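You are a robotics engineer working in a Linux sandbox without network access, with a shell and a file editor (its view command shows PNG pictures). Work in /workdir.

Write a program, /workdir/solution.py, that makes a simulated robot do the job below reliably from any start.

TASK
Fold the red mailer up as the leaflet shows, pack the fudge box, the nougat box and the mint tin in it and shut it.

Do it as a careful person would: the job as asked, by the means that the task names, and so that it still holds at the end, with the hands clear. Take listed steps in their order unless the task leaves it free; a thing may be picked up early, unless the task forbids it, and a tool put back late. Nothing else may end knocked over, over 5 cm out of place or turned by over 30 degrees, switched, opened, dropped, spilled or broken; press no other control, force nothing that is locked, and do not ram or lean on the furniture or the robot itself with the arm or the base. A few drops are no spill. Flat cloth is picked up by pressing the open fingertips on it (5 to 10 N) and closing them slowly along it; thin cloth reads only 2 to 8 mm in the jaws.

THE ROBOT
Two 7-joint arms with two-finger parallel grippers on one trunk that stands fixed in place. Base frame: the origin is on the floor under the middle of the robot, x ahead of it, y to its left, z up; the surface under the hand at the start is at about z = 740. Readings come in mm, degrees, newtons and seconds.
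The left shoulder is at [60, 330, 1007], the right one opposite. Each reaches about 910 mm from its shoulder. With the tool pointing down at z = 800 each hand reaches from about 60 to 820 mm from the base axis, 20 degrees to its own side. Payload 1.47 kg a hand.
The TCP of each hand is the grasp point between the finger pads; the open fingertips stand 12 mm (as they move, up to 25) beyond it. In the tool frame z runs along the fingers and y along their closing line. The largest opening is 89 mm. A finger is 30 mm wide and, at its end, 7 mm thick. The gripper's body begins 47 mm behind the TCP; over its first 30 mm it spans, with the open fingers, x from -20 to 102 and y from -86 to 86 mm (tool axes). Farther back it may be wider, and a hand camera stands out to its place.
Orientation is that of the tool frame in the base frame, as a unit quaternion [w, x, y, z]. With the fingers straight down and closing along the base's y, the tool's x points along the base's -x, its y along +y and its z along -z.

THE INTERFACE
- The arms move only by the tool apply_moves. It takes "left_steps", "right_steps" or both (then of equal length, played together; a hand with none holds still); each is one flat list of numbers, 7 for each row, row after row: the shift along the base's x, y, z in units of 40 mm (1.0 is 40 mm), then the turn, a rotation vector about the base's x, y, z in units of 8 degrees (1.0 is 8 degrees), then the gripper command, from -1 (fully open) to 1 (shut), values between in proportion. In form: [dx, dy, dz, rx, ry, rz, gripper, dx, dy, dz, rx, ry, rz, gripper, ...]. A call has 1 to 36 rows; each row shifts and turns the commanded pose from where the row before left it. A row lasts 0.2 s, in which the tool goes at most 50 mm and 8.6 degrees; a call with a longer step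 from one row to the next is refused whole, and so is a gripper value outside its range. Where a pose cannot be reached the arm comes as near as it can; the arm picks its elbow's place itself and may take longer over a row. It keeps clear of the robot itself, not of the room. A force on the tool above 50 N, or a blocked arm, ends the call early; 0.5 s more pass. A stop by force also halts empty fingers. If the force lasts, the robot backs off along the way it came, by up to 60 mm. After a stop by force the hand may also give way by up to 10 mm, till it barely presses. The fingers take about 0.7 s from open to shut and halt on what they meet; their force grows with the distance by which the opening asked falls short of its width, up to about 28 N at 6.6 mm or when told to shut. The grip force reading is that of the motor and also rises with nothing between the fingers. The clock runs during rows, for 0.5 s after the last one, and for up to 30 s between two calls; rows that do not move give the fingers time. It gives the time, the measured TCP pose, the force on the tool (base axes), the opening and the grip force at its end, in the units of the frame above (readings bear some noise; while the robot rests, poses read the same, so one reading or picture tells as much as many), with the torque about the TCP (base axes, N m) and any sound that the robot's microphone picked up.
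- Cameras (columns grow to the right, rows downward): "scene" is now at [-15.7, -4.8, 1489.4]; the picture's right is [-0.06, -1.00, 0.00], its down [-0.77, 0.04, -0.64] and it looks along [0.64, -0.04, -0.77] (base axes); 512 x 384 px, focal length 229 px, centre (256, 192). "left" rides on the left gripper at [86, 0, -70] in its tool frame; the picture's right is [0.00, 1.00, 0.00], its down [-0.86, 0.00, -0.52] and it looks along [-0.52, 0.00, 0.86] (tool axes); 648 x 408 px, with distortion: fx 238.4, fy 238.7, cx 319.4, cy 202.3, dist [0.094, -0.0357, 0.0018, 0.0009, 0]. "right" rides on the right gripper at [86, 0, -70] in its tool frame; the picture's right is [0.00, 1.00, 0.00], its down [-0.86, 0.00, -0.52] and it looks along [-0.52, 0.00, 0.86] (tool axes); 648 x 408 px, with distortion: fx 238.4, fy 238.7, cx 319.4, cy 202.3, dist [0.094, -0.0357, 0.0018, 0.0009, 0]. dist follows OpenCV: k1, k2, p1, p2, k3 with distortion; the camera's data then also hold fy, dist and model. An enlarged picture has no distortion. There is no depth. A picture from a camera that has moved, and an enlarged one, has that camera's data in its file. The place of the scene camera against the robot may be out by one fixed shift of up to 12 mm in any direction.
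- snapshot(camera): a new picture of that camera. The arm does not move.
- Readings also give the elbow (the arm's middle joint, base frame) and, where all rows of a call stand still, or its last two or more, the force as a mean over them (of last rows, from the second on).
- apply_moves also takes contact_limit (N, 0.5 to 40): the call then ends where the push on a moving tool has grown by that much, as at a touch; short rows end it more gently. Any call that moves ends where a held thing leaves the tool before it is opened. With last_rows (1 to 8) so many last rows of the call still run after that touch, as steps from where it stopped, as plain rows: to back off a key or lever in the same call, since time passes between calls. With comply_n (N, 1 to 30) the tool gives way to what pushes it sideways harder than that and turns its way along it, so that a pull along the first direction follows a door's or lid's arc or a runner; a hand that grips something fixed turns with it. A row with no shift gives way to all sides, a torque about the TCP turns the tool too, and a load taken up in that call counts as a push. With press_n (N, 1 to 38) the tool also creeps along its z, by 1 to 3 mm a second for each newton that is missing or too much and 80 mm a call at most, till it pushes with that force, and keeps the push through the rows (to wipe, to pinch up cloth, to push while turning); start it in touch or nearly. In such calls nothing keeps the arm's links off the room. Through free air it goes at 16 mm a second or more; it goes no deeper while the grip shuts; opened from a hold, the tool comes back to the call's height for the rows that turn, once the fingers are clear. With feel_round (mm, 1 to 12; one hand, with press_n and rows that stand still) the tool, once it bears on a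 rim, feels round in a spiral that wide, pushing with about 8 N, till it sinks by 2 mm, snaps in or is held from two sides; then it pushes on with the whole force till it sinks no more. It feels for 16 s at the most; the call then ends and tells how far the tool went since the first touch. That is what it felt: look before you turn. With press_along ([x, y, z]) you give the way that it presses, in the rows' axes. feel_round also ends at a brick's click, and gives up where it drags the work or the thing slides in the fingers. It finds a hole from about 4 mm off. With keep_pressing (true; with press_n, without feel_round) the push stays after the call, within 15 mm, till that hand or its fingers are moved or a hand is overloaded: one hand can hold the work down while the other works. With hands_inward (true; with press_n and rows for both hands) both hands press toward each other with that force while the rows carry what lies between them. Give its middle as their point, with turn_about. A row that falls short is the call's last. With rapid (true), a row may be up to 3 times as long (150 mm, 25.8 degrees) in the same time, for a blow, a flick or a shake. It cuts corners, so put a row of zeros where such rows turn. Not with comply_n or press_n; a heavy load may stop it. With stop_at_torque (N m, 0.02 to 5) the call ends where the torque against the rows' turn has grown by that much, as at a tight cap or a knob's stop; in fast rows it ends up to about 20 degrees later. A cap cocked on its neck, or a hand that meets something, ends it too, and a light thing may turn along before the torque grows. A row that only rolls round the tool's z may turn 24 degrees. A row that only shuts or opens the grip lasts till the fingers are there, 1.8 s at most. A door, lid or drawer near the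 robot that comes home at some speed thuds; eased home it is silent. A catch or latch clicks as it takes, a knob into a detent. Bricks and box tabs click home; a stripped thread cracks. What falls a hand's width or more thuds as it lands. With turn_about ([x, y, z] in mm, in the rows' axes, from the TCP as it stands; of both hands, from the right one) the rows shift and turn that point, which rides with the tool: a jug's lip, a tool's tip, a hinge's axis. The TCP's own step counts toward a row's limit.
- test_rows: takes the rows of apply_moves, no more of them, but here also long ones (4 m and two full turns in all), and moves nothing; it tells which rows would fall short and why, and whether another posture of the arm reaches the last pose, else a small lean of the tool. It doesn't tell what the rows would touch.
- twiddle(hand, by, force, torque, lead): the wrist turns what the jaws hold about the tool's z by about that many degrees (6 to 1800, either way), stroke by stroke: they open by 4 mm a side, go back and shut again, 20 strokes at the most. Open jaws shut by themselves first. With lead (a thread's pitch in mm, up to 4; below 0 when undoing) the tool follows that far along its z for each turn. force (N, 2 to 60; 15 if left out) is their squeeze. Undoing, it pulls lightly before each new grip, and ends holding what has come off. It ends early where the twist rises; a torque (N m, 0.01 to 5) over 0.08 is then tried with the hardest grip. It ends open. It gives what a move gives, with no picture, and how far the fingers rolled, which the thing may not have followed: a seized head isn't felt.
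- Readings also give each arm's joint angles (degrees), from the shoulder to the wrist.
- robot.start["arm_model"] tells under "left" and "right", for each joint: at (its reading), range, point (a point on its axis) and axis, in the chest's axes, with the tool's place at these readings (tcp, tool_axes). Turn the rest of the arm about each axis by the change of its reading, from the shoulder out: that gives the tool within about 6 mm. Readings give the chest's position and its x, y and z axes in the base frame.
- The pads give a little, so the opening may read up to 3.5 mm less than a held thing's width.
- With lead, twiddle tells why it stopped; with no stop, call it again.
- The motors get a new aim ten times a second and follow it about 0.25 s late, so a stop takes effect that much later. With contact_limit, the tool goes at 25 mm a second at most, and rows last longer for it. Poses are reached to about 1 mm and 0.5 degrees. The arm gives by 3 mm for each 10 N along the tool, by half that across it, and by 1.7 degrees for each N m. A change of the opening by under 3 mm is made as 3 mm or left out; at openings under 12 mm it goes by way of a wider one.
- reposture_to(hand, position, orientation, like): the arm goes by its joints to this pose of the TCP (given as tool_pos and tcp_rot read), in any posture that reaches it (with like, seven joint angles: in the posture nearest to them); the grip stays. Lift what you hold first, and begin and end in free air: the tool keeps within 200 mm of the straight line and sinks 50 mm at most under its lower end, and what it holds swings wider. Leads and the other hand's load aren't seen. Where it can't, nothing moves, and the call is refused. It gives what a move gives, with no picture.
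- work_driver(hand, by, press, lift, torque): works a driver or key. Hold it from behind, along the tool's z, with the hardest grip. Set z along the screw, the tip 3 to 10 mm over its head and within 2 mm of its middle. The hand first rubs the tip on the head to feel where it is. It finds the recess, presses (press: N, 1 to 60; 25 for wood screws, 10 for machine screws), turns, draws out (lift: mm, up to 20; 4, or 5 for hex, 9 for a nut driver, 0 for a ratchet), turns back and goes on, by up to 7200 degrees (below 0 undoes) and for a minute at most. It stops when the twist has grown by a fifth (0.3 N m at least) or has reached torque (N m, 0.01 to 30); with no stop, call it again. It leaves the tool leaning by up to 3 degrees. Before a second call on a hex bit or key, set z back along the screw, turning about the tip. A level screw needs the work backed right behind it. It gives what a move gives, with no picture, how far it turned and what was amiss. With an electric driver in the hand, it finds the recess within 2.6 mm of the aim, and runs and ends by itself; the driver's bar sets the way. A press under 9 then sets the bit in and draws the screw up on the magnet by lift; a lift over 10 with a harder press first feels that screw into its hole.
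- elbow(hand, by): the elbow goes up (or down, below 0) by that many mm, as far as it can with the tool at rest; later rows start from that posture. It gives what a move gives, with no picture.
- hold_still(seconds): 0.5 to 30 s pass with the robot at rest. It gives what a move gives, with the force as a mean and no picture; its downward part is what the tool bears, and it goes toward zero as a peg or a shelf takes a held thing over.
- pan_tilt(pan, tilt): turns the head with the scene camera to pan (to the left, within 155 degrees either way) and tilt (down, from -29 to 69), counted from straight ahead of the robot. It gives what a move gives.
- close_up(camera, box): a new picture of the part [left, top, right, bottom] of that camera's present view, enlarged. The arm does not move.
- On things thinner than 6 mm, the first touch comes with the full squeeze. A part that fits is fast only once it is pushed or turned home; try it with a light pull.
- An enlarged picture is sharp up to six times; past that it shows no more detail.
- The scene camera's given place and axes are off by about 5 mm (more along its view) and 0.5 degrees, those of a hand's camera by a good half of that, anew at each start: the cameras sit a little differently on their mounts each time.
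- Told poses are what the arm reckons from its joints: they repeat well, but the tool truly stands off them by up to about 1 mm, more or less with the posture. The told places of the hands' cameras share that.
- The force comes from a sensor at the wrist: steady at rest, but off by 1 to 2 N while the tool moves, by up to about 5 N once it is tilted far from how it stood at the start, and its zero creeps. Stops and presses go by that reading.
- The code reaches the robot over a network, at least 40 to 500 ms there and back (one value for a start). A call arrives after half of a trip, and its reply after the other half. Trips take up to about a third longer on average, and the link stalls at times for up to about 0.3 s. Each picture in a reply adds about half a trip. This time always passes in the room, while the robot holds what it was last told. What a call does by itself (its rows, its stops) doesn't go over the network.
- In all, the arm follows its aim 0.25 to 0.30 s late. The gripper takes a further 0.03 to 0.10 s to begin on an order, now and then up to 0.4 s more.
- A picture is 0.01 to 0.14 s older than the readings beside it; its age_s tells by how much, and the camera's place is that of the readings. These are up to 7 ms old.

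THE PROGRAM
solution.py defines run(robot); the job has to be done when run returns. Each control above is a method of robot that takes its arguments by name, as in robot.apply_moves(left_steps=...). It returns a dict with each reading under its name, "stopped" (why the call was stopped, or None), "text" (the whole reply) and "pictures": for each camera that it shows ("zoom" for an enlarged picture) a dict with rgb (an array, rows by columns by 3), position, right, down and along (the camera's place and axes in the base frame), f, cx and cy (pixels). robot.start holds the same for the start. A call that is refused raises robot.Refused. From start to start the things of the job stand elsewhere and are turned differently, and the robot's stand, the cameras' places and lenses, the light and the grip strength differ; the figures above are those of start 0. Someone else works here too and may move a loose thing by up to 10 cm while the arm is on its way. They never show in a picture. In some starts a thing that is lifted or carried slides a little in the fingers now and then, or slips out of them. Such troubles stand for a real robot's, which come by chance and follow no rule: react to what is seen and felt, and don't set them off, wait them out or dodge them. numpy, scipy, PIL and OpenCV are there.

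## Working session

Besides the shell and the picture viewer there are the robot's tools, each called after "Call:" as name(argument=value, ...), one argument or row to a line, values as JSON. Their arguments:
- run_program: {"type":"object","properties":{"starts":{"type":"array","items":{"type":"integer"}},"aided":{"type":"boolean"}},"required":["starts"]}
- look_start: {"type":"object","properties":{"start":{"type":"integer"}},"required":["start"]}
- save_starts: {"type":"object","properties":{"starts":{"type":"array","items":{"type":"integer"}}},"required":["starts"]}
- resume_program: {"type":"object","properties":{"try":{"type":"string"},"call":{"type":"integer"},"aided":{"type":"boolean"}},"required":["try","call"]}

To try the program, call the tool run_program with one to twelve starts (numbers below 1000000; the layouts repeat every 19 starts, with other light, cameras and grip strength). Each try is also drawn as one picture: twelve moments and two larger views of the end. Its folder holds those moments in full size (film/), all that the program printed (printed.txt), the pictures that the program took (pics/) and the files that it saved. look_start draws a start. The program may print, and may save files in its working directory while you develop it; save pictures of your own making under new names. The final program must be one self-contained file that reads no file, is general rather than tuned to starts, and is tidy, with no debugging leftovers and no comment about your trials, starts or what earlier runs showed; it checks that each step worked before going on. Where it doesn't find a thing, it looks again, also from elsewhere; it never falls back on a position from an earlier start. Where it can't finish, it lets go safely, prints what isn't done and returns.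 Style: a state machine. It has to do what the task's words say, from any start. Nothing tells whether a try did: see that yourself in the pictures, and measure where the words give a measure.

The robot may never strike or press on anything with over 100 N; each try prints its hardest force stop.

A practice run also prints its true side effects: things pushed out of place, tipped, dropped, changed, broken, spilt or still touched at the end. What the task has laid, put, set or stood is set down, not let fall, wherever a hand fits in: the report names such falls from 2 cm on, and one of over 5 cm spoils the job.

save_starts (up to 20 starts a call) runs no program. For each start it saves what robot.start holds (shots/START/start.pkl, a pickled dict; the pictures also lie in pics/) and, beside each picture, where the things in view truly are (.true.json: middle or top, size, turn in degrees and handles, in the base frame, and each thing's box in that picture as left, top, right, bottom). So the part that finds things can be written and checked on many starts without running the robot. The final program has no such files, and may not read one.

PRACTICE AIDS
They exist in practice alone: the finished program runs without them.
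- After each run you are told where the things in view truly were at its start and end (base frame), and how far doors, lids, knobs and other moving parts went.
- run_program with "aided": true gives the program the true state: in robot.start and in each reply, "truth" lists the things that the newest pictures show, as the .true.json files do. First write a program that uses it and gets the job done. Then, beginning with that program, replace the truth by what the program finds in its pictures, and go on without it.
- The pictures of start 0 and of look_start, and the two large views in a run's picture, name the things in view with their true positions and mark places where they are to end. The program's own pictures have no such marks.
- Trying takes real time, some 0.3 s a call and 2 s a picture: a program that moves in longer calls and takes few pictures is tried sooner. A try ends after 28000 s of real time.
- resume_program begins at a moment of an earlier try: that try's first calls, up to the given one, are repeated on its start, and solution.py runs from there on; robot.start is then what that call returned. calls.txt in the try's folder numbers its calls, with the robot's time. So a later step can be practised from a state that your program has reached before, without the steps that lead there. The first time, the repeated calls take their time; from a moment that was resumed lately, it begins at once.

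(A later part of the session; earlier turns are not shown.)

Call:
run_program(
  starts=[201,202,203,204,205,206,207,208,209,210],
)

```text
start 201: the program ran to its end; ended at 754 s after 412 calls; force stops 0; side effects: none; picture: runs/058_start201/film.png
truly, at the start (base frame, mm): red mailer middle [409.0, 70.0, 741.0], turned -67.0 degrees; fudge box middle [411.0, -196.0, 750.0], turned -106.0 degrees; red mailer inside top [413.0, 71.0, 743.0], turned -67.0 degrees; nougat box middle [438.0, 388.0, 749.0], turned 122.0 degrees; mint tin middle [487.0, -202.0, 749.0], turned -96.0 degrees; red mailer left back ear middle [436.0, 195.0, 741.0], turned to 0.0 degrees (shut 90.0, open 0.0); red mailer left lid wing middle [508.0, 218.0, 741.0], turned to 0.0 degrees (shut 90.0, open 0.0); red mailer left outer wall middle [363.0, 178.0, 741.0], turned to -0.0 degrees (shut 90.0, open 0.0); red mailer left wall top middle [351.0, 208.0, 741.0], turned to -0.0 degrees (shut 90.0, open 0.0); red mailer left inner wall middle [339.0, 237.0, 741.0], turned to -0.0 degrees (shut 90.0, open 0.0); red mailer back wall middle [479.0, 99.0, 741.0], turned to -0.0 degrees (shut 90.0, open 0.0); red mailer lid middle [547.0, 128.0, 741.0], turned to -0.0 degrees (shut 90.0, open 0.0); red mailer left front ear middle [300.0, 138.0, 741.0], turned to -0.0 degrees (shut 90.0, open 0.0); red mailer tuck flap middle [611.0, 155.0, 741.0], turned to -0.0 degrees (shut 90.0, open 0.0); red mailer right inner wall middle [479.0, -98.0, 741.0], turned to -0.0 degrees (shut 90.0, open 0.0); red mailer right wall top middle [467.0, -69.0, 741.0], turned to -0.0 degrees (shut 90.0, open 0.0)
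truly, at the end (base frame, mm): red mailer left wall top middle [474.0, 179.0, 799.0], turned to 94.2 degrees (shut 90.0, open 0.0); red mailer right wall top middle [474.0, 9.0, 799.0], turned to 94.1 degrees (shut 90.0, open 0.0); red mailer left outer wall middle [474.0, 182.0, 771.0], turned to 89.5 degrees (shut 90.0, open 0.0); red mailer right outer wall middle [474.0, 5.0, 771.0], turned to 89.5 degrees (shut 90.0, open 0.0); red mailer left lid wing middle [476.0, 169.0, 777.0], turned to 93.8 degrees (shut 90.0, open 0.0); red mailer right lid wing middle [476.0, 18.0, 777.0], turned to 94.0 degrees (shut 90.0, open 0.0); red mailer left inner wall middle [474.0, 175.0, 771.0], turned to 85.1 degrees (shut 90.0, open 0.0); red mailer right inner wall middle [474.0, 12.0, 771.0], turned to 85.2 degrees (shut 90.0, open 0.0); red mailer lid middle [474.0, 94.0, 797.0], turned to 91.5 degrees (shut 90.0, open 0.0); red mailer front wall middle [427.0, 94.0, 770.0], turned to 89.2 degrees (shut 90.0, open 0.0); red mailer tuck flap middle [430.0, 94.0, 770.0], turned to 88.0 degrees (shut 90.0, open 0.0); red mailer back wall middle [520.0, 94.0, 771.0], turned to 91.2 degrees (shut 90.0, open 0.0); mailer leaflet middle [785.0, 73.0, 873.0], turned -87.0 degrees
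truly, parts that move: red mailer left back ear turns from 90 (shut) to 0 (open) degrees: 0 at the start, -35.5 to 151.2 on the way, 89.4 at the end; red mailer left lid wing turns from 90 (shut) to 0 (open) degrees: 0 at the start, 0 to 161.7 on the way, 93.8 at the end; red mailer left outer wall turns from 90 (shut) to 0 (open) degrees: -0 at the start, -0 to 90.5 on the way, 89.5 at the end; red mailer left wall top turns from 90 (shut) to 0 (open) degrees: -0 at the start, -0 to 99.4 on the way, 94.2 at the end; red mailer left inner wall turns from 90 (shut) to 0 (open) degrees: -0 at the start, -0 to 109.3 on the way, 85.1 at the end; red mailer back wall turns from 90 (shut) to 0 (open) degrees: -0 at the start, -0.9 to 150.2 on the way, 91.2 at the end; red mailer lid turns from 90 (shut) to 0 (open) degrees: -0 at the start, -0.3 to 91.5 on the way, 91.5 at the end; red mailer left front ear turns from 90 (shut) to 0 (open) degrees: -0 at the start, -5.1 to 148.8 on the way, 89.4 at the end
The mailer is folded, packed and shut.

start 202: the program ran to its end; ended at 698 s after 394 calls; force stops 0; side effects: none; picture: runs/058_start202/film.png
truly, at the start (base frame, mm): red mailer middle [567.0, -141.0, 741.0], turned -75.0 degrees; fudge box middle [555.0, -413.0, 750.0], turned -98.0 degrees; red mailer inside top [570.0, -140.0, 743.0], turned -75.0 degrees; nougat box middle [607.0, 143.0, 749.0], turned -82.0 degrees; mint tin middle [623.0, -404.0, 749.0], turned -103.0 degrees; red mailer left inner wall middle [519.0, 34.0, 741.0], turned to -0.0 degrees (shut 90.0, open 0.0); red mailer left wall top middle [528.0, 3.0, 741.0], turned to -0.0 degrees (shut 90.0, open 0.0); red mailer left outer wall middle [536.0,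 -28.0, 741.0], turned to -0.0 degrees (shut 90.0, open 0.0); red mailer left front ear middle [468.0, -59.0, 741.0], turned to -0.0 degrees (shut 90.0, open 0.0); red mailer left back ear middle [611.0, -21.0, 741.0], turned to 0.0 degrees (shut 90.0, open 0.0); red mailer front wall middle [494.0, -161.0, 741.0], turned to 0.0 degrees (shut 90.0, open 0.0); red mailer left lid wing middle [685.0, -8.0, 741.0], turned to 0.0 degrees (shut 90.0, open 0.0); red mailer right front ear middle [522.0, -262.0, 741.0], turned to -0.0 degrees (shut 90.0, open 0.0); red mailer back wall middle [640.0, -122.0, 741.0], turned to -0.0 degrees (shut 90.0, open 0.0); red mailer lid middle [711.0, -103.0, 741.0], turned to -0.0 degrees (shut 90.0, open 0.0); red mailer right outer wall middle [597.0, -255.0, 741.0], turned to -0.0 degrees (shut 90.0, open 0.0)
truly, at the end (base frame, mm): red mailer right wall top middle [485.0, -217.0, 799.0], turned to 94.1 degrees (shut 90.0, open 0.0); red mailer left wall top middle [489.0, -47.0, 799.0], turned to 94.1 degrees (shut 90.0, open 0.0); red mailer right outer wall middle [485.0, -221.0, 771.0], turned to 89.5 degrees (shut 90.0, open 0.0); red mailer left outer wall middle [489.0, -44.0, 771.0], turned to 89.5 degrees (shut 90.0, open 0.0); red mailer right lid wing middle [487.0, -208.0, 777.0], turned to 93.7 degrees (shut 90.0, open 0.0); red mailer right inner wall middle [485.0, -213.0, 771.0], turned to 85.2 degrees (shut 90.0, open 0.0); red mailer left inner wall middle [489.0, -51.0, 771.0], turned to 85.2 degrees (shut 90.0, open 0.0); red mailer left lid wing middle [490.0, -57.0, 777.0], turned to 94.6 degrees (shut 90.0, open 0.0); red mailer lid middle [487.0, -132.0, 797.0], turned to 91.5 degrees (shut 90.0, open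 0.0); red mailer front wall middle [440.0, -131.0, 770.0], turned to 89.2 degrees (shut 90.0, open 0.0); red mailer tuck flap middle [443.0, -131.0, 770.0], turned to 88.1 degrees (shut 90.0, open 0.0); red mailer back wall middle [533.0, -133.0, 771.0], turned to 91.2 degrees (shut 90.0, open 0.0)
truly, parts that move: red mailer left inner wall turns from 90 (shut) to 0 (open) degrees: -0 at the start, -0 to 109.4 on the way, 85.2 at the end; red mailer left wall top turns from 90 (shut) to 0 (open) degrees: -0 at the start, -0.3 to 98.6 on the way, 94.1 at the end; red mailer left outer wall turns from 90 (shut) to 0 (open) degrees: -0 at the start, -0.1 to 90.5 on the way, 89.5 at the end; red mailer left front ear turns from 90 (shut) to 0 (open) degrees: -0 at the start, -1.9 to 149 on the way, 89.4 at the end; red mailer left back ear turns from 90 (shut) to 0 (open) degrees: 0 at the start, -24.1 to 147 on the way, 89.4 at the end; red mailer front wall turns from 90 (shut) to 0 (open) degrees: 0 at the start, 0 to 135.3 on the way, 89.2 at the end; red mailer left lid wing turns from 90 (shut) to 0 (open) degrees: 0 at the start, -0.5 to 163.3 on the way, 94.6 at the end; red mailer right front ear turns from 90 (shut) to 0 (open) degrees: -0 at the start, -1.9 to 151.1 on the way, 89.4 at the end
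The mailer is folded, packed and shut.

start 203: the program ran to its end; ended at 806 s after 426 calls; force stops 0; side effects: none; picture: runs/058_start203/film.png
truly, at the start (base frame, mm): red mailer middle [495.0, 27.0, 741.0], turned -122.0 degrees; fudge box middle [528.0, -239.0, 750.0], turned -83.0 degrees; red mailer inside top [498.0, 25.0, 743.0], turned -122.0 degrees; nougat box middle [566.0, 282.0, 749.0], turned -47.0 degrees; mint tin middle [598.0, -277.0, 749.0], turned -96.0 degrees; red mailer left front ear middle [489.0, 155.0, 741.0], turned to -0.0 degrees (shut 90.0, open 0.0); red mailer front wall middle [431.0, 67.0, 741.0], turned to 0.0 degrees (shut 90.0, open 0.0); red mailer left outer wall middle [558.0, 126.0, 741.0], turned to -0.0 degrees (shut 90.0, open 0.0); red mailer right lid wing middle [569.0, -136.0, 741.0], turned to 0.0 degrees (shut 90.0, open 0.0); red mailer left wall top middle [575.0, 153.0, 741.0], turned to -0.0 degrees (shut 90.0, open 0.0); red mailer left inner wall middle [592.0, 180.0, 741.0], turned to -0.0 degrees (shut 90.0, open 0.0); red mailer right front ear middle [376.0, -22.0, 741.0], turned to -0.0 degrees (shut 90.0, open 0.0); red mailer left back ear middle [614.0, 76.0, 741.0], turned to 0.0 degrees (shut 90.0, open 0.0); red mailer right back ear middle [501.0, -102.0, 741.0], turned to 0.0 degrees (shut 90.0, open 0.0); red mailer back wall middle [559.0, -14.0, 741.0], turned to -0.0 degrees (shut 90.0, open 0.0); red mailer right outer wall middle [432.0, -73.0, 741.0], turned to -0.0 degrees (shut 90.0, open 0.0)
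truly, at the end (base frame, mm): red mailer left wall top middle [444.0, 103.0, 799.0], turned to 94.9 degrees (shut 90.0, open 0.0); red mailer right wall top middle [442.0, -67.0, 799.0], turned to 93.9 degrees (shut 90.0, open 0.0); red mailer left outer wall middle [444.0, 106.0, 771.0], turned to 89.5 degrees (shut 90.0, open 0.0); red mailer right outer wall middle [442.0, -71.0, 771.0], turned to 89.5 degrees (shut 90.0, open 0.0); red mailer left inner wall middle [444.0, 99.0, 771.0], turned to 84.4 degrees (shut 90.0, open 0.0); red mailer left lid wing middle [446.0, 93.0, 777.0], turned to 95.0 degrees (shut 90.0, open 0.0); red mailer right lid wing middle [444.0, -58.0, 777.0], turned to 93.5 degrees (shut 90.0, open 0.0); red mailer right inner wall middle [442.0, -63.0, 771.0], turned to 85.4 degrees (shut 90.0, open 0.0); red mailer lid middle [444.0, 18.0, 797.0], turned to 91.5 degrees (shut 90.0, open 0.0); red mailer front wall middle [396.0, 18.0, 770.0], turned to 89.2 degrees (shut 90.0, open 0.0); red mailer tuck flap middle [399.0, 18.0, 770.0], turned to 88.1 degrees (shut 90.0, open 0.0); red mailer back wall middle [489.0, 17.0, 771.0], turned to 91.2 degrees (shut 90.0, open 0.0)
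truly, parts that move: red mailer left front ear turns from 90 (shut) to 0 (open) degrees: -0 at the start, -1.7 to 151.3 on the way, 89.4 at the end; red mailer front wall turns from 90 (shut) to 0 (open) degrees: 0 at the start, 0 to 135.2 on the way, 89.2 at the end; red mailer left outer wall turns from 90 (shut) to 0 (open) degrees: -0 at the start, -0 to 90.5 on the way, 89.5 at the end; red mailer right lid wing turns from 90 (shut) to 0 (open) degrees: 0 at the start, -0.5 to 161.5 on the way, 93.5 at the end; red mailer left wall top turns from 90 (shut) to 0 (open) degrees: -0 at the start, -0 to 99.5 on the way, 94.9 at the end; red mailer left inner wall turns from 90 (shut) to 0 (open) degrees: -0 at the start, -0 to 106.6 on the way, 84.4 at the end; red mailer right front ear turns from 90 (shut) to 0 (open) degrees: -0 at the start, -1.7 to 150.2 on the way, 89.4 at the end; red mailer left back ear turns from 90 (shut) to 0 (open) degrees: 0 at the start, -34.5 to 146.8 on the way, 89.4 at the end
pack: the fudge box is not in the jaws
The mailer is folded, packed and shut.

start 204: the program ran to its end; ended at 826 s after 418 calls; force stops 0; side effects: none; picture: runs/058_start204/film.png
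truly, at the start (base frame, mm): red mailer middle [504.0, 36.0, 741.0], turned -57.0 degrees; fudge box middle [441.0, -323.0, 750.0], turned -105.0 degrees; red mailer inside top [508.0, 38.0, 743.0], turned -57.0 degrees; nougat box middle [512.0, 300.0, 749.0], turned -103.0 degrees; mint tin middle [557.0, -292.0, 749.0], turned -65.0 degrees; red mailer left lid wing middle [575.0, 199.0, 741.0], turned to 0.0 degrees (shut 90.0, open 0.0); red mailer tuck flap middle [688.0, 157.0, 741.0], turned to -0.0 degrees (shut 90.0, open 0.0); red mailer lid middle [629.0, 118.0, 741.0], turned to -0.0 degrees (shut 90.0, open 0.0); red mailer left back ear middle [508.0, 164.0, 741.0], turned to 0.0 degrees (shut 90.0, open 0.0); red mailer back wall middle [568.0, 77.0, 741.0], turned to -0.0 degrees (shut 90.0, open 0.0); red mailer left outer wall middle [440.0, 134.0, 741.0], turned to -0.0 degrees (shut 90.0, open 0.0); red mailer left wall top middle [422.0, 161.0, 741.0], turned to -0.0 degrees (shut 90.0, open 0.0); red mailer right lid wing middle [683.0, 36.0, 741.0], turned to 0.0 degrees (shut 90.0, open 0.0); red mailer left inner wall middle [405.0, 187.0, 741.0], turned to -0.0 degrees (shut 90.0, open 0.0); mailer leaflet middle [859.0, 73.0, 873.0], turned -86.0 degrees; red mailer right front ear middle [501.0, -93.0, 741.0], turned to -0.0 degrees (shut 90.0, open 0.0)
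truly, at the end (base frame, mm): red mailer right wall top middle [450.0, -88.0, 799.0], turned to 94.9 degrees (shut 90.0, open 0.0); red mailer left wall top middle [453.0, 83.0, 799.0], turned to 94.1 degrees (shut 90.0, open 0.0); red mailer right outer wall middle [450.0, -91.0, 771.0], turned to 89.5 degrees (shut 90.0, open 0.0); red mailer right inner wall middle [450.0, -84.0, 771.0], turned to 84.3 degrees (shut 90.0, open 0.0); red mailer right lid wing middle [452.0, -77.0, 777.0], turned to 96.4 degrees (shut 90.0, open 0.0); red mailer left outer wall middle [453.0, 86.0, 771.0], turned to 89.5 degrees (shut 90.0, open 0.0); red mailer left inner wall middle [453.0, 79.0, 771.0], turned to 85.1 degrees (shut 90.0, open 0.0); red mailer left lid wing middle [454.0, 73.0, 777.0], turned to 95.3 degrees (shut 90.0, open 0.0); red mailer lid middle [451.0, -2.0, 797.0], turned to 91.5 degrees (shut 90.0, open 0.0); red mailer front wall middle [404.0, -2.0, 770.0], turned to 89.2 degrees (shut 90.0, open 0.0); red mailer tuck flap middle [407.0, -2.0, 770.0], turned to 88.1 degrees (shut 90.0, open 0.0); red mailer back wall middle [497.0, -3.0, 771.0], turned to 91.2 degrees (shut 90.0, open 0.0)
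truly, parts that move: red mailer left lid wing turns from 90 (shut) to 0 (open) degrees: 0 at the start, 0 to 163.6 on the way, 95.3 at the end; red mailer tuck flap turns from 90 (shut) to 0 (open) degrees: -0 at the start, -0 to 114.7 on the way, 88.1 at the end; red mailer lid turns from 90 (shut) to 0 (open) degrees: -0 at the start, -0.8 to 91.5 on the way, 91.5 at the end; red mailer left back ear turns from 90 (shut) to 0 (open) degrees: 0 at the start, -32.4 to 148.3 on the way, 89.4 at the end; red mailer back wall turns from 90 (shut) to 0 (open) degrees: -0 at the start, -1 to 149.4 on the way, 91.2 at the end; red mailer left outer wall turns from 90 (shut) to 0 (open) degrees: -0 at the start, -0 to 90.5 on the way, 89.5 at the end; red mailer left wall top turns from 90 (shut) to 0 (open) degrees: -0 at the start, -0 to 99.6 on the way, 94.1 at the end; red mailer right lid wing turns from 90 (shut) to 0 (open) degrees: 0 at the start, -0.3 to 165.7 on the way, 96.4 at the end
The mailer is folded, packed and shut.

start 205: the program ran to its end; ended at 749 s after 403 calls; force stops 0; side effects: none; picture: runs/058_start205/film.png
truly, at the start (base frame, mm): red mailer middle [551.0, 105.0, 741.0], turned -57.0 degrees; fudge box middle [531.0, -244.0, 750.0], turned -71.0 degrees; red mailer inside top [554.0, 108.0, 743.0], turned -57.0 degrees; nougat box middle [609.0, 345.0, 749.0], turned -167.0 degrees; mint tin middle [626.0, -243.0, 749.0], turned -71.0 degrees; red mailer left lid wing middle [624.0, 268.0, 741.0], turned to 0.0 degrees (shut 90.0, open 0.0); red mailer left back ear middle [557.0, 234.0, 741.0], turned to 0.0 degrees (shut 90.0, open 0.0); red mailer left wall top middle [470.0, 232.0, 741.0],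 turned to -0.0 degrees (shut 90.0, open 0.0); red mailer left outer wall middle [488.0, 204.0, 741.0], turned to -0.0 degrees (shut 90.0, open 0.0); red mailer lid middle [677.0, 186.0, 741.0], turned to -0.0 degrees (shut 90.0, open 0.0); red mailer left inner wall middle [453.0, 258.0, 741.0], turned to -0.0 degrees (shut 90.0, open 0.0); red mailer back wall middle [615.0, 146.0, 741.0], turned to -0.0 degrees (shut 90.0, open 0.0); red mailer right front ear middle [546.0, -23.0, 741.0], turned to -0.0 degrees (shut 90.0, open 0.0); red mailer tuck flap middle [736.0, 224.0, 741.0], turned to -0.0 degrees (shut 90.0, open 0.0); red mailer front wall middle [488.0, 65.0, 741.0], turned to 0.0 degrees (shut 90.0, open 0.0); red mailer left front ear middle [432.0, 154.0, 741.0], turned to -0.0 degrees (shut 90.0, open 0.0)
truly, at the end (base frame, mm): red mailer left wall top middle [484.0, 138.0, 799.0], turned to 94.2 degrees (shut 90.0, open 0.0); red mailer right wall top middle [486.0, -32.0, 799.0], turned to 93.9 degrees (shut 90.0, open 0.0); red mailer left outer wall middle [484.0, 142.0, 771.0], turned to 89.5 degrees (shut 90.0, open 0.0); red mailer right outer wall middle [486.0, -35.0, 771.0], turned to 89.5 degrees (shut 90.0, open 0.0); red mailer left lid wing middle [486.0, 130.0, 777.0], turned to 91.0 degrees (shut 90.0, open 0.0); red mailer left inner wall middle [484.0, 134.0, 771.0], turned to 85.1 degrees (shut 90.0, open 0.0); red mailer right lid wing middle [488.0, -22.0, 777.0], turned to 94.1 degrees (shut 90.0, open 0.0); red mailer right inner wall middle [486.0, -28.0, 771.0], turned to 85.4 degrees (shut 90.0, open 0.0); red mailer lid middle [485.0, 53.0, 797.0], turned to 91.5 degrees (shut 90.0, open 0.0); red mailer front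 wall middle [438.0, 53.0, 770.0], turned to 89.2 degrees (shut 90.0, open 0.0); red mailer tuck flap middle [441.0, 53.0, 770.0], turned to 88.0 degrees (shut 90.0, open 0.0); red mailer back wall middle [531.0, 54.0, 771.0], turned to 91.2 degrees (shut 90.0, open 0.0)
truly, parts that move: red mailer left lid wing turns from 90 (shut) to 0 (open) degrees: 0 at the start, 0 to 160.7 on the way, 91 at the end; red mailer left back ear turns from 90 (shut) to 0 (open) degrees: 0 at the start, -24.6 to 144.9 on the way, 89.4 at the end; red mailer left wall top turns from 90 (shut) to 0 (open) degrees: -0 at the start, -0 to 99.4 on the way, 94.2 at the end; red mailer left outer wall turns from 90 (shut) to 0 (open) degrees: -0 at the start, -0 to 90.5 on the way, 89.5 at the end; red mailer lid turns from 90 (shut) to 0 (open) degrees: -0 at the start, -0.8 to 91.5 on the way, 91.5 at the end; red mailer left inner wall turns from 90 (shut) to 0 (open) degrees: -0 at the start, -0.1 to 109.3 on the way, 85.1 at the end; red mailer back wall turns from 90 (shut) to 0 (open) degrees: -0 at the start, -1.1 to 146.8 on the way, 91.2 at the end; red mailer right front ear turns from 90 (shut) to 0 (open) degrees: -0 at the start, -0 to 147.6 on the way, 89.4 at the end
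The mailer is folded, packed and shut.

start 206: the program ran to its end; ended at 855 s after 411 calls; force stops 0; side effects: none; picture: runs/058_start206/film.png
truly, at the start (base frame, mm): red mailer middle [419.0, -51.0, 741.0], turned -95.0 degrees; fudge box middle [474.0, -360.0, 750.0], turned -75.0 degrees; red mailer inside top [423.0, -51.0, 743.0], turned -95.0 degrees; nougat box middle [514.0, 213.0, 749.0], turned 67.0 degrees; mint tin middle [562.0, -366.0, 749.0], turned -97.0 degrees; red mailer left inner wall middle [435.0, 130.0, 741.0], turned to -0.0 degrees (shut 90.0, open 0.0); red mailer left wall top middle [433.0, 99.0, 741.0], turned to -0.0 degrees (shut 90.0, open 0.0); red mailer left outer wall middle [430.0, 66.0, 741.0], turned to -0.0 degrees (shut 90.0, open 0.0); red mailer left back ear middle [502.0, 47.0, 741.0], turned to 0.0 degrees (shut 90.0, open 0.0); red mailer left front ear middle [355.0, 60.0, 741.0], turned to -0.0 degrees (shut 90.0, open 0.0); red mailer left lid wing middle [577.0, 34.0, 741.0], turned to 0.0 degrees (shut 90.0, open 0.0); red mailer back wall middle [495.0, -57.0, 741.0], turned to -0.0 degrees (shut 90.0, open 0.0); red mailer front wall middle [344.0, -44.0, 741.0], turned to -0.0 degrees (shut 90.0, open 0.0); red mailer right inner wall middle [403.0, -231.0, 741.0], turned to -0.0 degrees (shut 90.0, open 0.0); red mailer lid middle [568.0, -64.0, 741.0], turned to -0.0 degrees (shut 90.0, open 0.0); red mailer right wall top middle [406.0, -200.0, 741.0], turned to -0.0 degrees (shut 90.0, open 0.0)
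truly, at the end (base frame, mm): red mailer left wall top middle [460.0, 11.0, 799.0], turned to 94.1 degrees (shut 90.0, open 0.0); red mailer right wall top middle [462.0, -159.0, 799.0], turned to 94.0 degrees (shut 90.0, open 0.0); red mailer left outer wall middle [460.0, 14.0, 771.0], turned to 89.5 degrees (shut 90.0, open 0.0); red mailer right outer wall middle [462.0, -163.0, 771.0], turned to 89.5 degrees (shut 90.0, open 0.0); red mailer left inner wall middle [460.0, 7.0, 771.0], turned to 85.2 degrees (shut 90.0, open 0.0); red mailer left lid wing middle [461.0, 1.0, 777.0], turned to 96.0 degrees (shut 90.0, open 0.0); red mailer right inner wall middle [462.0, -156.0, 771.0], turned to 85.3 degrees (shut 90.0, open 0.0); red mailer right lid wing middle [464.0, -150.0, 777.0], turned to 94.5 degrees (shut 90.0, open 0.0); red mailer lid middle [461.0, -74.0, 797.0], turned to 91.5 degrees (shut 90.0, open 0.0); red mailer front wall middle [414.0, -75.0, 770.0], turned to 89.2 degrees (shut 90.0, open 0.0); red mailer tuck flap middle [417.0, -75.0, 770.0], turned to 88.0 degrees (shut 90.0, open 0.0); red mailer back wall middle [507.0, -74.0, 771.0], turned to 91.2 degrees (shut 90.0, open 0.0); mailer leaflet middle [846.0, 1.0, 873.0], turned -101.0 degrees
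truly, parts that move: red mailer left inner wall turns from 90 (shut) to 0 (open) degrees: -0 at the start, -0 to 109.1 on the way, 85.2 at the end; red mailer left wall top turns from 90 (shut) to 0 (open) degrees: -0 at the start, -0.2 to 99.5 on the way, 94.1 at the end; red mailer left outer wall turns from 90 (shut) to 0 (open) degrees: -0 at the start, -0 to 90.5 on the way, 89.5 at the end; red mailer left back ear turns from 90 (shut) to 0 (open) degrees: 0 at the start, -36.2 to 147.7 on the way, 89.4 at the end; red mailer left front ear turns from 90 (shut) to 0 (open) degrees: -0 at the start, -1.2 to 153.6 on the way, 89.4 at the end; red mailer left lid wing turns from 90 (shut) to 0 (open) degrees: 0 at the start, -0.7 to 165 on the way, 96 at the end; red mailer back wall turns from 90 (shut) to 0 (open) degrees: -0 at the start, -1.2 to 150.3 on the way, 91.2 at the end; red mailer front wall turns from 90 (shut) to 0 (open) degrees: -0 at the start, -0 to 134.9 on the way, 89.2 at the end
The mailer is folded, packed and shut.

start 207: the program ran to its end; ended at 778 s after 422 calls; force stops 0; side effects: none; picture: runs/058_start207/film.png
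truly, at the start (base frame, mm): red mailer middle [422.0, -78.0, 741.0], turned -117.0 degrees; fudge box middle [371.0, -322.0, 750.0], turned -124.0 degrees; red mailer inside top [426.0, -80.0, 743.0], turned -117.0 degrees; nougat box middle [479.0, 314.0, 749.0], turned -9.0 degrees; mint tin middle [464.0, -312.0, 749.0], turned -68.0 degrees; red mailer right lid wing middle [510.0, -233.0, 741.0], turned to 0.0 degrees (shut 90.0, open 0.0); red mailer right back ear middle [440.0, -205.0, 741.0], turned to 0.0 degrees (shut 90.0, open 0.0); red mailer tuck flap middle [618.0, -178.0, 741.0], turned to -0.0 degrees (shut 90.0, open 0.0); red mailer left inner wall middle [505.0, 83.0, 741.0], turned to -0.0 degrees (shut 90.0, open 0.0); red mailer lid middle [555.0, -146.0, 741.0], turned to -0.0 degrees (shut 90.0, open 0.0); red mailer left wall top middle [490.0, 55.0, 741.0], turned to -0.0 degrees (shut 90.0, open 0.0); red mailer left front ear middle [404.0, 49.0, 741.0], turned to -0.0 degrees (shut 90.0, open 0.0); red mailer left outer wall middle [476.0, 27.0, 741.0], turned to -0.0 degrees (shut 90.0, open 0.0); red mailer right inner wall middle [340.0, -240.0, 741.0], turned to -0.0 degrees (shut 90.0, open 0.0); red mailer right wall top middle [354.0, -212.0, 741.0], turned to -0.0 degrees (shut 90.0, open 0.0); red mailer right outer wall middle [369.0, -183.0, 741.0], turned to -0.0 degrees (shut 90.0, open 0.0)
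truly, at the end (base frame, mm): red mailer right wall top middle [445.0, -85.0, 799.0], turned to 94.2 degrees (shut 90.0, open 0.0); red mailer left wall top middle [442.0, 85.0, 799.0], turned to 93.9 degrees (shut 90.0, open 0.0); red mailer right outer wall middle [445.0, -89.0, 771.0], turned to 89.5 degrees (shut 90.0, open 0.0); red mailer left outer wall middle [442.0, 88.0, 771.0], turned to 89.5 degrees (shut 90.0, open 0.0); red mailer right lid wing middle [447.0, -76.0, 777.0], turned to 93.9 degrees (shut 90.0, open 0.0); red mailer right inner wall middle [445.0, -82.0, 771.0], turned to 85.1 degrees (shut 90.0, open 0.0); red mailer left lid wing middle [444.0, 75.0, 777.0], turned to 94.4 degrees (shut 90.0, open 0.0); red mailer left inner wall middle [442.0, 81.0, 771.0], turned to 85.4 degrees (shut 90.0, open 0.0); red mailer lid middle [444.0, 0.0, 797.0], turned to 91.5 degrees (shut 90.0, open 0.0); red mailer front wall middle [397.0, -1.0, 770.0], turned to 89.2 degrees (shut 90.0, open 0.0); red mailer tuck flap middle [400.0, -1.0, 770.0], turned to 88.0 degrees (shut 90.0, open 0.0); red mailer back wall middle [489.0, 1.0, 771.0], turned to 91.2 degrees (shut 90.0, open 0.0); mailer leaflet middle [805.0, 20.0, 873.0], turned -100.0 degrees
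truly, parts that move: red mailer right lid wing turns from 90 (shut) to 0 (open) degrees: 0 at the start, -0.2 to 161.1 on the way, 93.9 at the end; red mailer right back ear turns from 90 (shut) to 0 (open) degrees: 0 at the start, -31.3 to 153.1 on the way, 89.4 at the end; red mailer tuck flap turns from 90 (shut) to 0 (open) degrees: -0 at the start, -0 to 112.8 on the way, 88 at the end; red mailer left inner wall turns from 90 (shut) to 0 (open) degrees: -0 at the start, -0 to 109.4 on the way, 85.4 at the end; red mailer lid turns from 90 (shut) to 0 (open) degrees: -0 at the start, -0.4 to 91.5 on the way, 91.5 at the end; red mailer left wall top turns from 90 (shut) to 0 (open) degrees: -0 at the start, -0.5 to 99.5 on the way, 93.9 at the end; red mailer left front ear turns from 90 (shut) to 0 (open) degrees: -0 at the start, -0.6 to 154.1 on the way, 89.4 at the end; red mailer left outer wall turns from 90 (shut) to 0 (open) degrees: -0 at the start, -0 to 90.5 on the way, 89.5 at the end
The mailer is folded, packed and shut.

start 208: the program ran to its end; ended at 777 s after 406 calls; force stops 0; side effects: none; picture: runs/058_start208/film.png
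truly, at the start (base frame, mm): red mailer middle [518.0, 126.0, 741.0], turned -64.0 degrees; fudge box middle [493.0, -278.0, 750.0], turned -96.0 degrees; red mailer inside top [522.0, 128.0, 743.0], turned -64.0 degrees; nougat box middle [550.0, 365.0, 749.0], turned 1.0 degrees; mint tin middle [575.0, -260.0, 749.0], turned -102.0 degrees; red mailer left front ear middle [406.0, 189.0, 741.0], turned to -0.0 degrees (shut 90.0, open 0.0); red mailer left outer wall middle [468.0, 232.0, 741.0], turned to -0.0 degrees (shut 90.0, open 0.0); red mailer left wall top middle [454.0, 261.0, 741.0], turned to -0.0 degrees (shut 90.0, open 0.0); red mailer left inner wall middle [440.0, 290.0, 741.0], turned to -0.0 degrees (shut 90.0, open 0.0); red mailer front wall middle [451.0, 94.0, 741.0], turned to 0.0 degrees (shut 90.0, open 0.0); red mailer left back ear middle [540.0, 253.0, 741.0], turned to 0.0 degrees (shut 90.0, open 0.0); red mailer back wall middle [587.0, 159.0, 741.0], turned to -0.0 degrees (shut 90.0, open 0.0); red mailer left lid wing middle [611.0, 279.0, 741.0], turned to 0.0 degrees (shut 90.0, open 0.0); red mailer right front ear middle [497.0, 0.0, 741.0], turned to -0.0 degrees (shut 90.0, open 0.0); red mailer right outer wall middle [569.0, 20.0, 741.0], turned to -0.0 degrees (shut 90.0, open 0.0); red mailer lid middle [653.0, 191.0, 741.0], turned to -0.0 degrees (shut 90.0, open 0.0)
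truly, at the end (base frame, mm): red mailer left wall top middle [448.0, 116.0, 799.0], turned to 94.0 degrees (shut 90.0, open 0.0); red mailer right wall top middle [444.0, -54.0, 799.0], turned to 93.9 degrees (shut 90.0, open 0.0); red mailer left outer wall middle [448.0, 120.0, 771.0], turned to 89.5 degrees (shut 90.0, open 0.0); red mailer right outer wall middle [444.0, -57.0, 771.0], turned to 89.5 degrees (shut 90.0, open 0.0); red mailer left lid wing middle [449.0, 107.0, 777.0], turned to 94.1 degrees (shut 90.0, open 0.0); red mailer left inner wall middle [448.0, 113.0, 771.0], turned to 85.3 degrees (shut 90.0, open 0.0); red mailer right lid wing middle [446.0, -44.0, 777.0], turned to 93.7 degrees (shut 90.0, open 0.0); red mailer right inner wall middle [444.0, -50.0, 771.0], turned to 85.3 degrees (shut 90.0, open 0.0); red mailer lid middle [446.0, 31.0, 797.0], turned to 91.5 degrees (shut 90.0, open 0.0); red mailer front wall middle [399.0, 32.0, 770.0], turned to 89.2 degrees (shut 90.0, open 0.0); red mailer tuck flap middle [402.0, 32.0, 770.0], turned to 88.0 degrees (shut 90.0, open 0.0); red mailer back wall middle [492.0, 30.0, 771.0], turned to 91.2 degrees (shut 90.0, open 0.0)
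truly, parts that move: red mailer left front ear turns from 90 (shut) to 0 (open) degrees: -0 at the start, -2.1 to 151 on the way, 89.4 at the end; red mailer left outer wall turns from 90 (shut) to 0 (open) degrees: -0 at the start, -0 to 90.4 on the way, 89.5 at the end; red mailer left wall top turns from 90 (shut) to 0 (open) degrees: -0 at the start, -0 to 99.2 on the way, 94 at the end; red mailer left inner wall turns from 90 (shut) to 0 (open) degrees: -0 at the start, -0.1 to 109.5 on the way, 85.3 at the end; red mailer front wall turns from 90 (shut) to 0 (open) degrees: 0 at the start, 0 to 135.5 on the way, 89.2 at the end; red mailer left back ear turns from 90 (shut) to 0 (open) degrees: 0 at the start, -39.5 to 146.5 on the way, 89.4 at the end; red mailer back wall turns from 90 (shut) to 0 (open) degrees: -0 at the start, -0.8 to 151.1 on the way, 91.2 at the end; red mailer left lid wing turns from 90 (shut) to 0 (open) degrees: 0 at the start, -1.5 to 162.1 on the way, 94.1 at the end
pack: the fingers landed on the nougat box
The mailer is folded, packed and shut.

start 209: the program ran to its end; ended at 799 s after 399 calls; force stops 0; side effects: none; picture: runs/058_start209/film.png
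truly, at the start (base frame, mm): red mailer middle [551.0, -67.0, 741.0], turned -79.0 degrees; fudge box middle [526.0, -341.0, 750.0], turned -114.0 degrees; red mailer inside top [555.0, -67.0, 743.0], turned -79.0 degrees; nougat box middle [617.0, 229.0, 749.0], turned -164.0 degrees; mint tin middle [662.0, -312.0, 749.0], turned -104.0 degrees; red mailer right front ear middle [499.0, -185.0, 741.0], turned to -0.0 degrees (shut 90.0, open 0.0); red mailer right inner wall middle [587.0, -245.0, 741.0], turned to -0.0 degrees (shut 90.0, open 0.0); red mailer right wall top middle [581.0, -214.0, 741.0], turned to -0.0 degrees (shut 90.0, open 0.0); red mailer right outer wall middle [574.0, -182.0, 741.0], turned to -0.0 degrees (shut 90.0, open 0.0); red mailer front wall middle [477.0, -82.0, 741.0], turned to 0.0 degrees (shut 90.0, open 0.0); red mailer right back ear middle [644.0, -155.0, 741.0], turned to 0.0 degrees (shut 90.0, open 0.0); red mailer left front ear middle [457.0, 21.0, 741.0], turned to -0.0 degrees (shut 90.0, open 0.0); red mailer left wall top middle [521.0, 80.0, 741.0], turned to -0.0 degrees (shut 90.0, open 0.0); red mailer left outer wall middle [527.0, 48.0, 741.0], turned to -0.0 degrees (shut 90.0, open 0.0); red mailer left inner wall middle [515.0, 110.0, 741.0], turned to -0.0 degrees (shut 90.0, open 0.0); red mailer right lid wing middle [716.0, -134.0, 741.0], turned to 0.0 degrees (shut 90.0, open 0.0)
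truly, at the end (base frame, mm): red mailer right wall top middle [475.0, -120.0, 799.0], turned to 93.8 degrees (shut 90.0, open 0.0); red mailer left wall top middle [485.0, 50.0, 799.0], turned to 94.1 degrees (shut 90.0, open 0.0); red mailer right outer wall middle [475.0, -123.0, 771.0], turned to 89.5 degrees (shut 90.0, open 0.0); red mailer left outer wall middle [485.0, 54.0, 771.0], turned to 89.5 degrees (shut 90.0, open 0.0); red mailer right lid wing middle [477.0, -111.0, 777.0], turned to 93.2 degrees (shut 90.0, open 0.0); red mailer right inner wall middle [475.0, -116.0, 771.0], turned to 85.4 degrees (shut 90.0, open 0.0); red mailer left lid wing middle [486.0, 41.0, 777.0], turned to 93.5 degrees (shut 90.0, open 0.0); red mailer left inner wall middle [484.0, 46.0, 771.0], turned to 85.1 degrees (shut 90.0, open 0.0); red mailer lid middle [480.0, -35.0, 797.0], turned to 91.5 degrees (shut 90.0, open 0.0); red mailer front wall middle [433.0, -32.0, 770.0], turned to 89.2 degrees (shut 90.0, open 0.0); red mailer tuck flap middle [436.0, -32.0, 770.0], turned to 88.0 degrees (shut 90.0, open 0.0); red mailer back wall middle [525.0, -37.0, 771.0], turned to 91.2 degrees (shut 90.0, open 0.0)
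truly, parts that move: red mailer right front ear turns from 90 (shut) to 0 (open) degrees: -0 at the start, -0 to 148.3 on the way, 89.4 at the end; red mailer right inner wall turns from 90 (shut) to 0 (open) degrees: -0 at the start, -0 to 109.6 on the way, 85.4 at the end; red mailer right wall top turns from 90 (shut) to 0 (open) degrees: -0 at the start, -0 to 93.9 on the way, 93.8 at the end; red mailer right outer wall turns from 90 (shut) to 0 (open) degrees: -0 at the start, -0 to 90.5 on the way, 89.5 at the end; red mailer front wall turns from 90 (shut) to 0 (open) degrees: 0 at the start, 0 to 133.4 on the way, 89.2 at the end; red mailer right back ear turns from 90 (shut) to 0 (open) degrees: 0 at the start, -16.2 to 153.6 on the way, 89.4 at the end; red mailer left front ear turns from 90 (shut) to 0 (open) degrees: -0 at the start, -0 to 141.6 on the way, 89.4 at the end; red mailer left wall top turns from 90 (shut) to 0 (open) degrees: -0 at the start, -0.1 to 99.5 on the way, 94.1 at the end
The mailer is folded, packed and shut.

start 210: the program ran to its end; ended at 754 s after 411 calls; force stops 0; side effects: none; picture: runs/058_start210/film.png
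truly, at the start (base frame, mm): red mailer middle [399.0, 102.0, 741.0], turned -100.0 degrees; fudge box middle [413.0, -302.0, 750.0], turned -68.0 degrees; red mailer inside top [402.0, 102.0, 743.0], turned -100.0 degrees; nougat box middle [461.0, 348.0, 749.0], turned 115.0 degrees; mint tin middle [484.0, -297.0, 749.0], turned -87.0 degrees; red mailer left outer wall middle [419.0, 218.0, 741.0], turned to -0.0 degrees (shut 90.0, open 0.0); red mailer left back ear middle [490.0, 193.0, 741.0], turned to 0.0 degrees (shut 90.0, open 0.0); red mailer left wall top middle [425.0, 250.0, 741.0], turned to -0.0 degrees (shut 90.0, open 0.0); red mailer back wall middle [473.0, 89.0, 741.0], turned to -0.0 degrees (shut 90.0, open 0.0); red mailer left front ear middle [344.0, 219.0, 741.0], turned to -0.0 degrees (shut 90.0, open 0.0); red mailer left inner wall middle [430.0, 281.0, 741.0], turned to -0.0 degrees (shut 90.0, open 0.0); red mailer right lid wing middle [528.0, -20.0, 741.0], turned to 0.0 degrees (shut 90.0, open 0.0); red mailer front wall middle [324.0, 115.0, 741.0], turned to 0.0 degrees (shut 90.0, open 0.0); red mailer right inner wall middle [367.0, -76.0, 741.0], turned to -0.0 degrees (shut 90.0, open 0.0); red mailer left lid wing middle [562.0, 172.0, 741.0], turned to 0.0 degrees (shut 90.0, open 0.0); red mailer right back ear middle [453.0, -14.0, 741.0], turned to 0.0 degrees (shut 90.0, open 0.0)
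truly, at the end (base frame, mm): red mailer left wall top middle [450.0, 85.0, 799.0], turned to 94.2 degrees (shut 90.0, open 0.0); red mailer right wall top middle [449.0, -86.0, 799.0], turned to 94.1 degrees (shut 90.0, open 0.0); red mailer left outer wall middle [450.0, 88.0, 771.0], turned to 89.5 degrees (shut 90.0, open 0.0); red mailer right outer wall middle [449.0, -89.0, 771.0], turned to 89.5 degrees (shut 90.0, open 0.0); red mailer left inner wall middle [450.0, 81.0, 771.0], turned to 85.1 degrees (shut 90.0, open 0.0); red mailer left lid wing middle [452.0, 75.0, 777.0], turned to 95.5 degrees (shut 90.0, open 0.0); red mailer right lid wing middle [451.0, -76.0, 777.0], turned to 93.3 degrees (shut 90.0, open 0.0); red mailer right inner wall middle [449.0, -82.0, 771.0], turned to 85.2 degrees (shut 90.0, open 0.0); red mailer lid middle [450.0, 0.0, 797.0], turned to 91.5 degrees (shut 90.0, open 0.0); red mailer front wall middle [403.0, 0.0, 770.0], turned to 89.2 degrees (shut 90.0, open 0.0); red mailer tuck flap middle [406.0, 0.0, 770.0], turned to 88.1 degrees (shut 90.0, open 0.0); red mailer back wall middle [495.0, -1.0, 771.0], turned to 91.2 degrees (shut 90.0, open 0.0); mailer leaflet middle [800.0, 98.0, 873.0], turned -95.0 degrees
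truly, parts that move: red mailer left outer wall turns from 90 (shut) to 0 (open) degrees: -0 at the start, -0 to 90.4 on the way, 89.5 at the end; red mailer left back ear turns from 90 (shut) to 0 (open) degrees: 0 at the start, -33.3 to 149.4 on the way, 89.4 at the end; red mailer left wall top turns from 90 (shut) to 0 (open) degrees: -0 at the start, -0.4 to 99.3 on the way, 94.2 at the end; red mailer back wall turns from 90 (shut) to 0 (open) degrees: -0 at the start, -1 to 149.6 on the way, 91.2 at the end; red mailer left front ear turns from 90 (shut) to 0 (open) degrees: -0 at the start, -2.7 to 148.6 on the way, 89.4 at the end; red mailer left inner wall turns from 90 (shut) to 0 (open) degrees: -0 at the start, -0 to 109.2 on the way, 85.1 at the end; red mailer right lid wing turns from 90 (shut) to 0 (open) degrees: 0 at the start, 0 to 161.2 on the way, 93.3 at the end; red mailer front wall turns from 90 (shut) to 0 (open) degrees: 0 at the start, 0 to 135.8 on the way, 89.2 at the end
The mailer is folded, packed and shut.
```

```bash
cd /workdir && cmp solution.py final_058.py && echo same && ls runs | tail -15 && ls runs/058_start201 runs/058_start201/pics | head -80 && cat mont.py
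```

```text
same
057_start129
057_start130
057_start131
057_start132
057_start133
058_start201
058_start202
058_start203
058_start204
058_start205
058_start206
058_start207
058_start208
058_start209
058_start210
runs/058_start201:
calls.txt
film
film.png
pics
printed.txt
solution.py

runs/058_start201/pics:
000_left.json
000_left.png
000_right.json
000_right.png
000_scene.json
000_scene.png
002_scene.json
002_scene.png
003_left.json
003_left.png
004_right.json
004_right.png
009_left.json
009_left.png
010_right.json
010_right.png
013_left.json
013_left.png
014_right.json
014_right.png
017_left.json
017_left.png
018_right.json
018_right.png
038_left.json
038_left.png
039_right.json
039_right.png
051_left.json
051_left.png
052_right.json
052_right.png
063_left.json
063_left.png
064_right.json
064_right.png
066_left.json
066_left.png
067_right.json
067_right.png
083_left.json
083_left.png
084_right.json
084_right.png
086_left.json
086_left.png
087_right.json
087_right.png
089_left.json
089_left.png
090_right.json
090_right.png
128_left.json
128_left.png
129_right.json
129_right.png
131_left.json
131_left.png
132_right.json
132_right.png
144_left.json
144_left.png
145_right.json
145_right.png
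152_left.json
152_left.png
166_left.json
166_left.png
168_left.json
168_left.png
173_left.json
import sys
from PIL import Image, ImageDraw
out=sys.argv[1]; nc=int(sys.argv[2]); fs=sys.argv[3:]
ims=[Image.open(f).convert('RGB') for f in fs]
w=max(i.width for i in ims); h=max(i.height for i in ims)
W=Image.new('RGB',(w*nc,h*((len(ims)+nc-1)//nc)))
for k,i in enumerate(ims):
    ImageDraw.Draw(i).text((3,3),fs[k].split('/')[-1],fill=(255,255,0))
    W.paste(i,((k%nc)*w,(k//nc)*h))
W.save(out)
```

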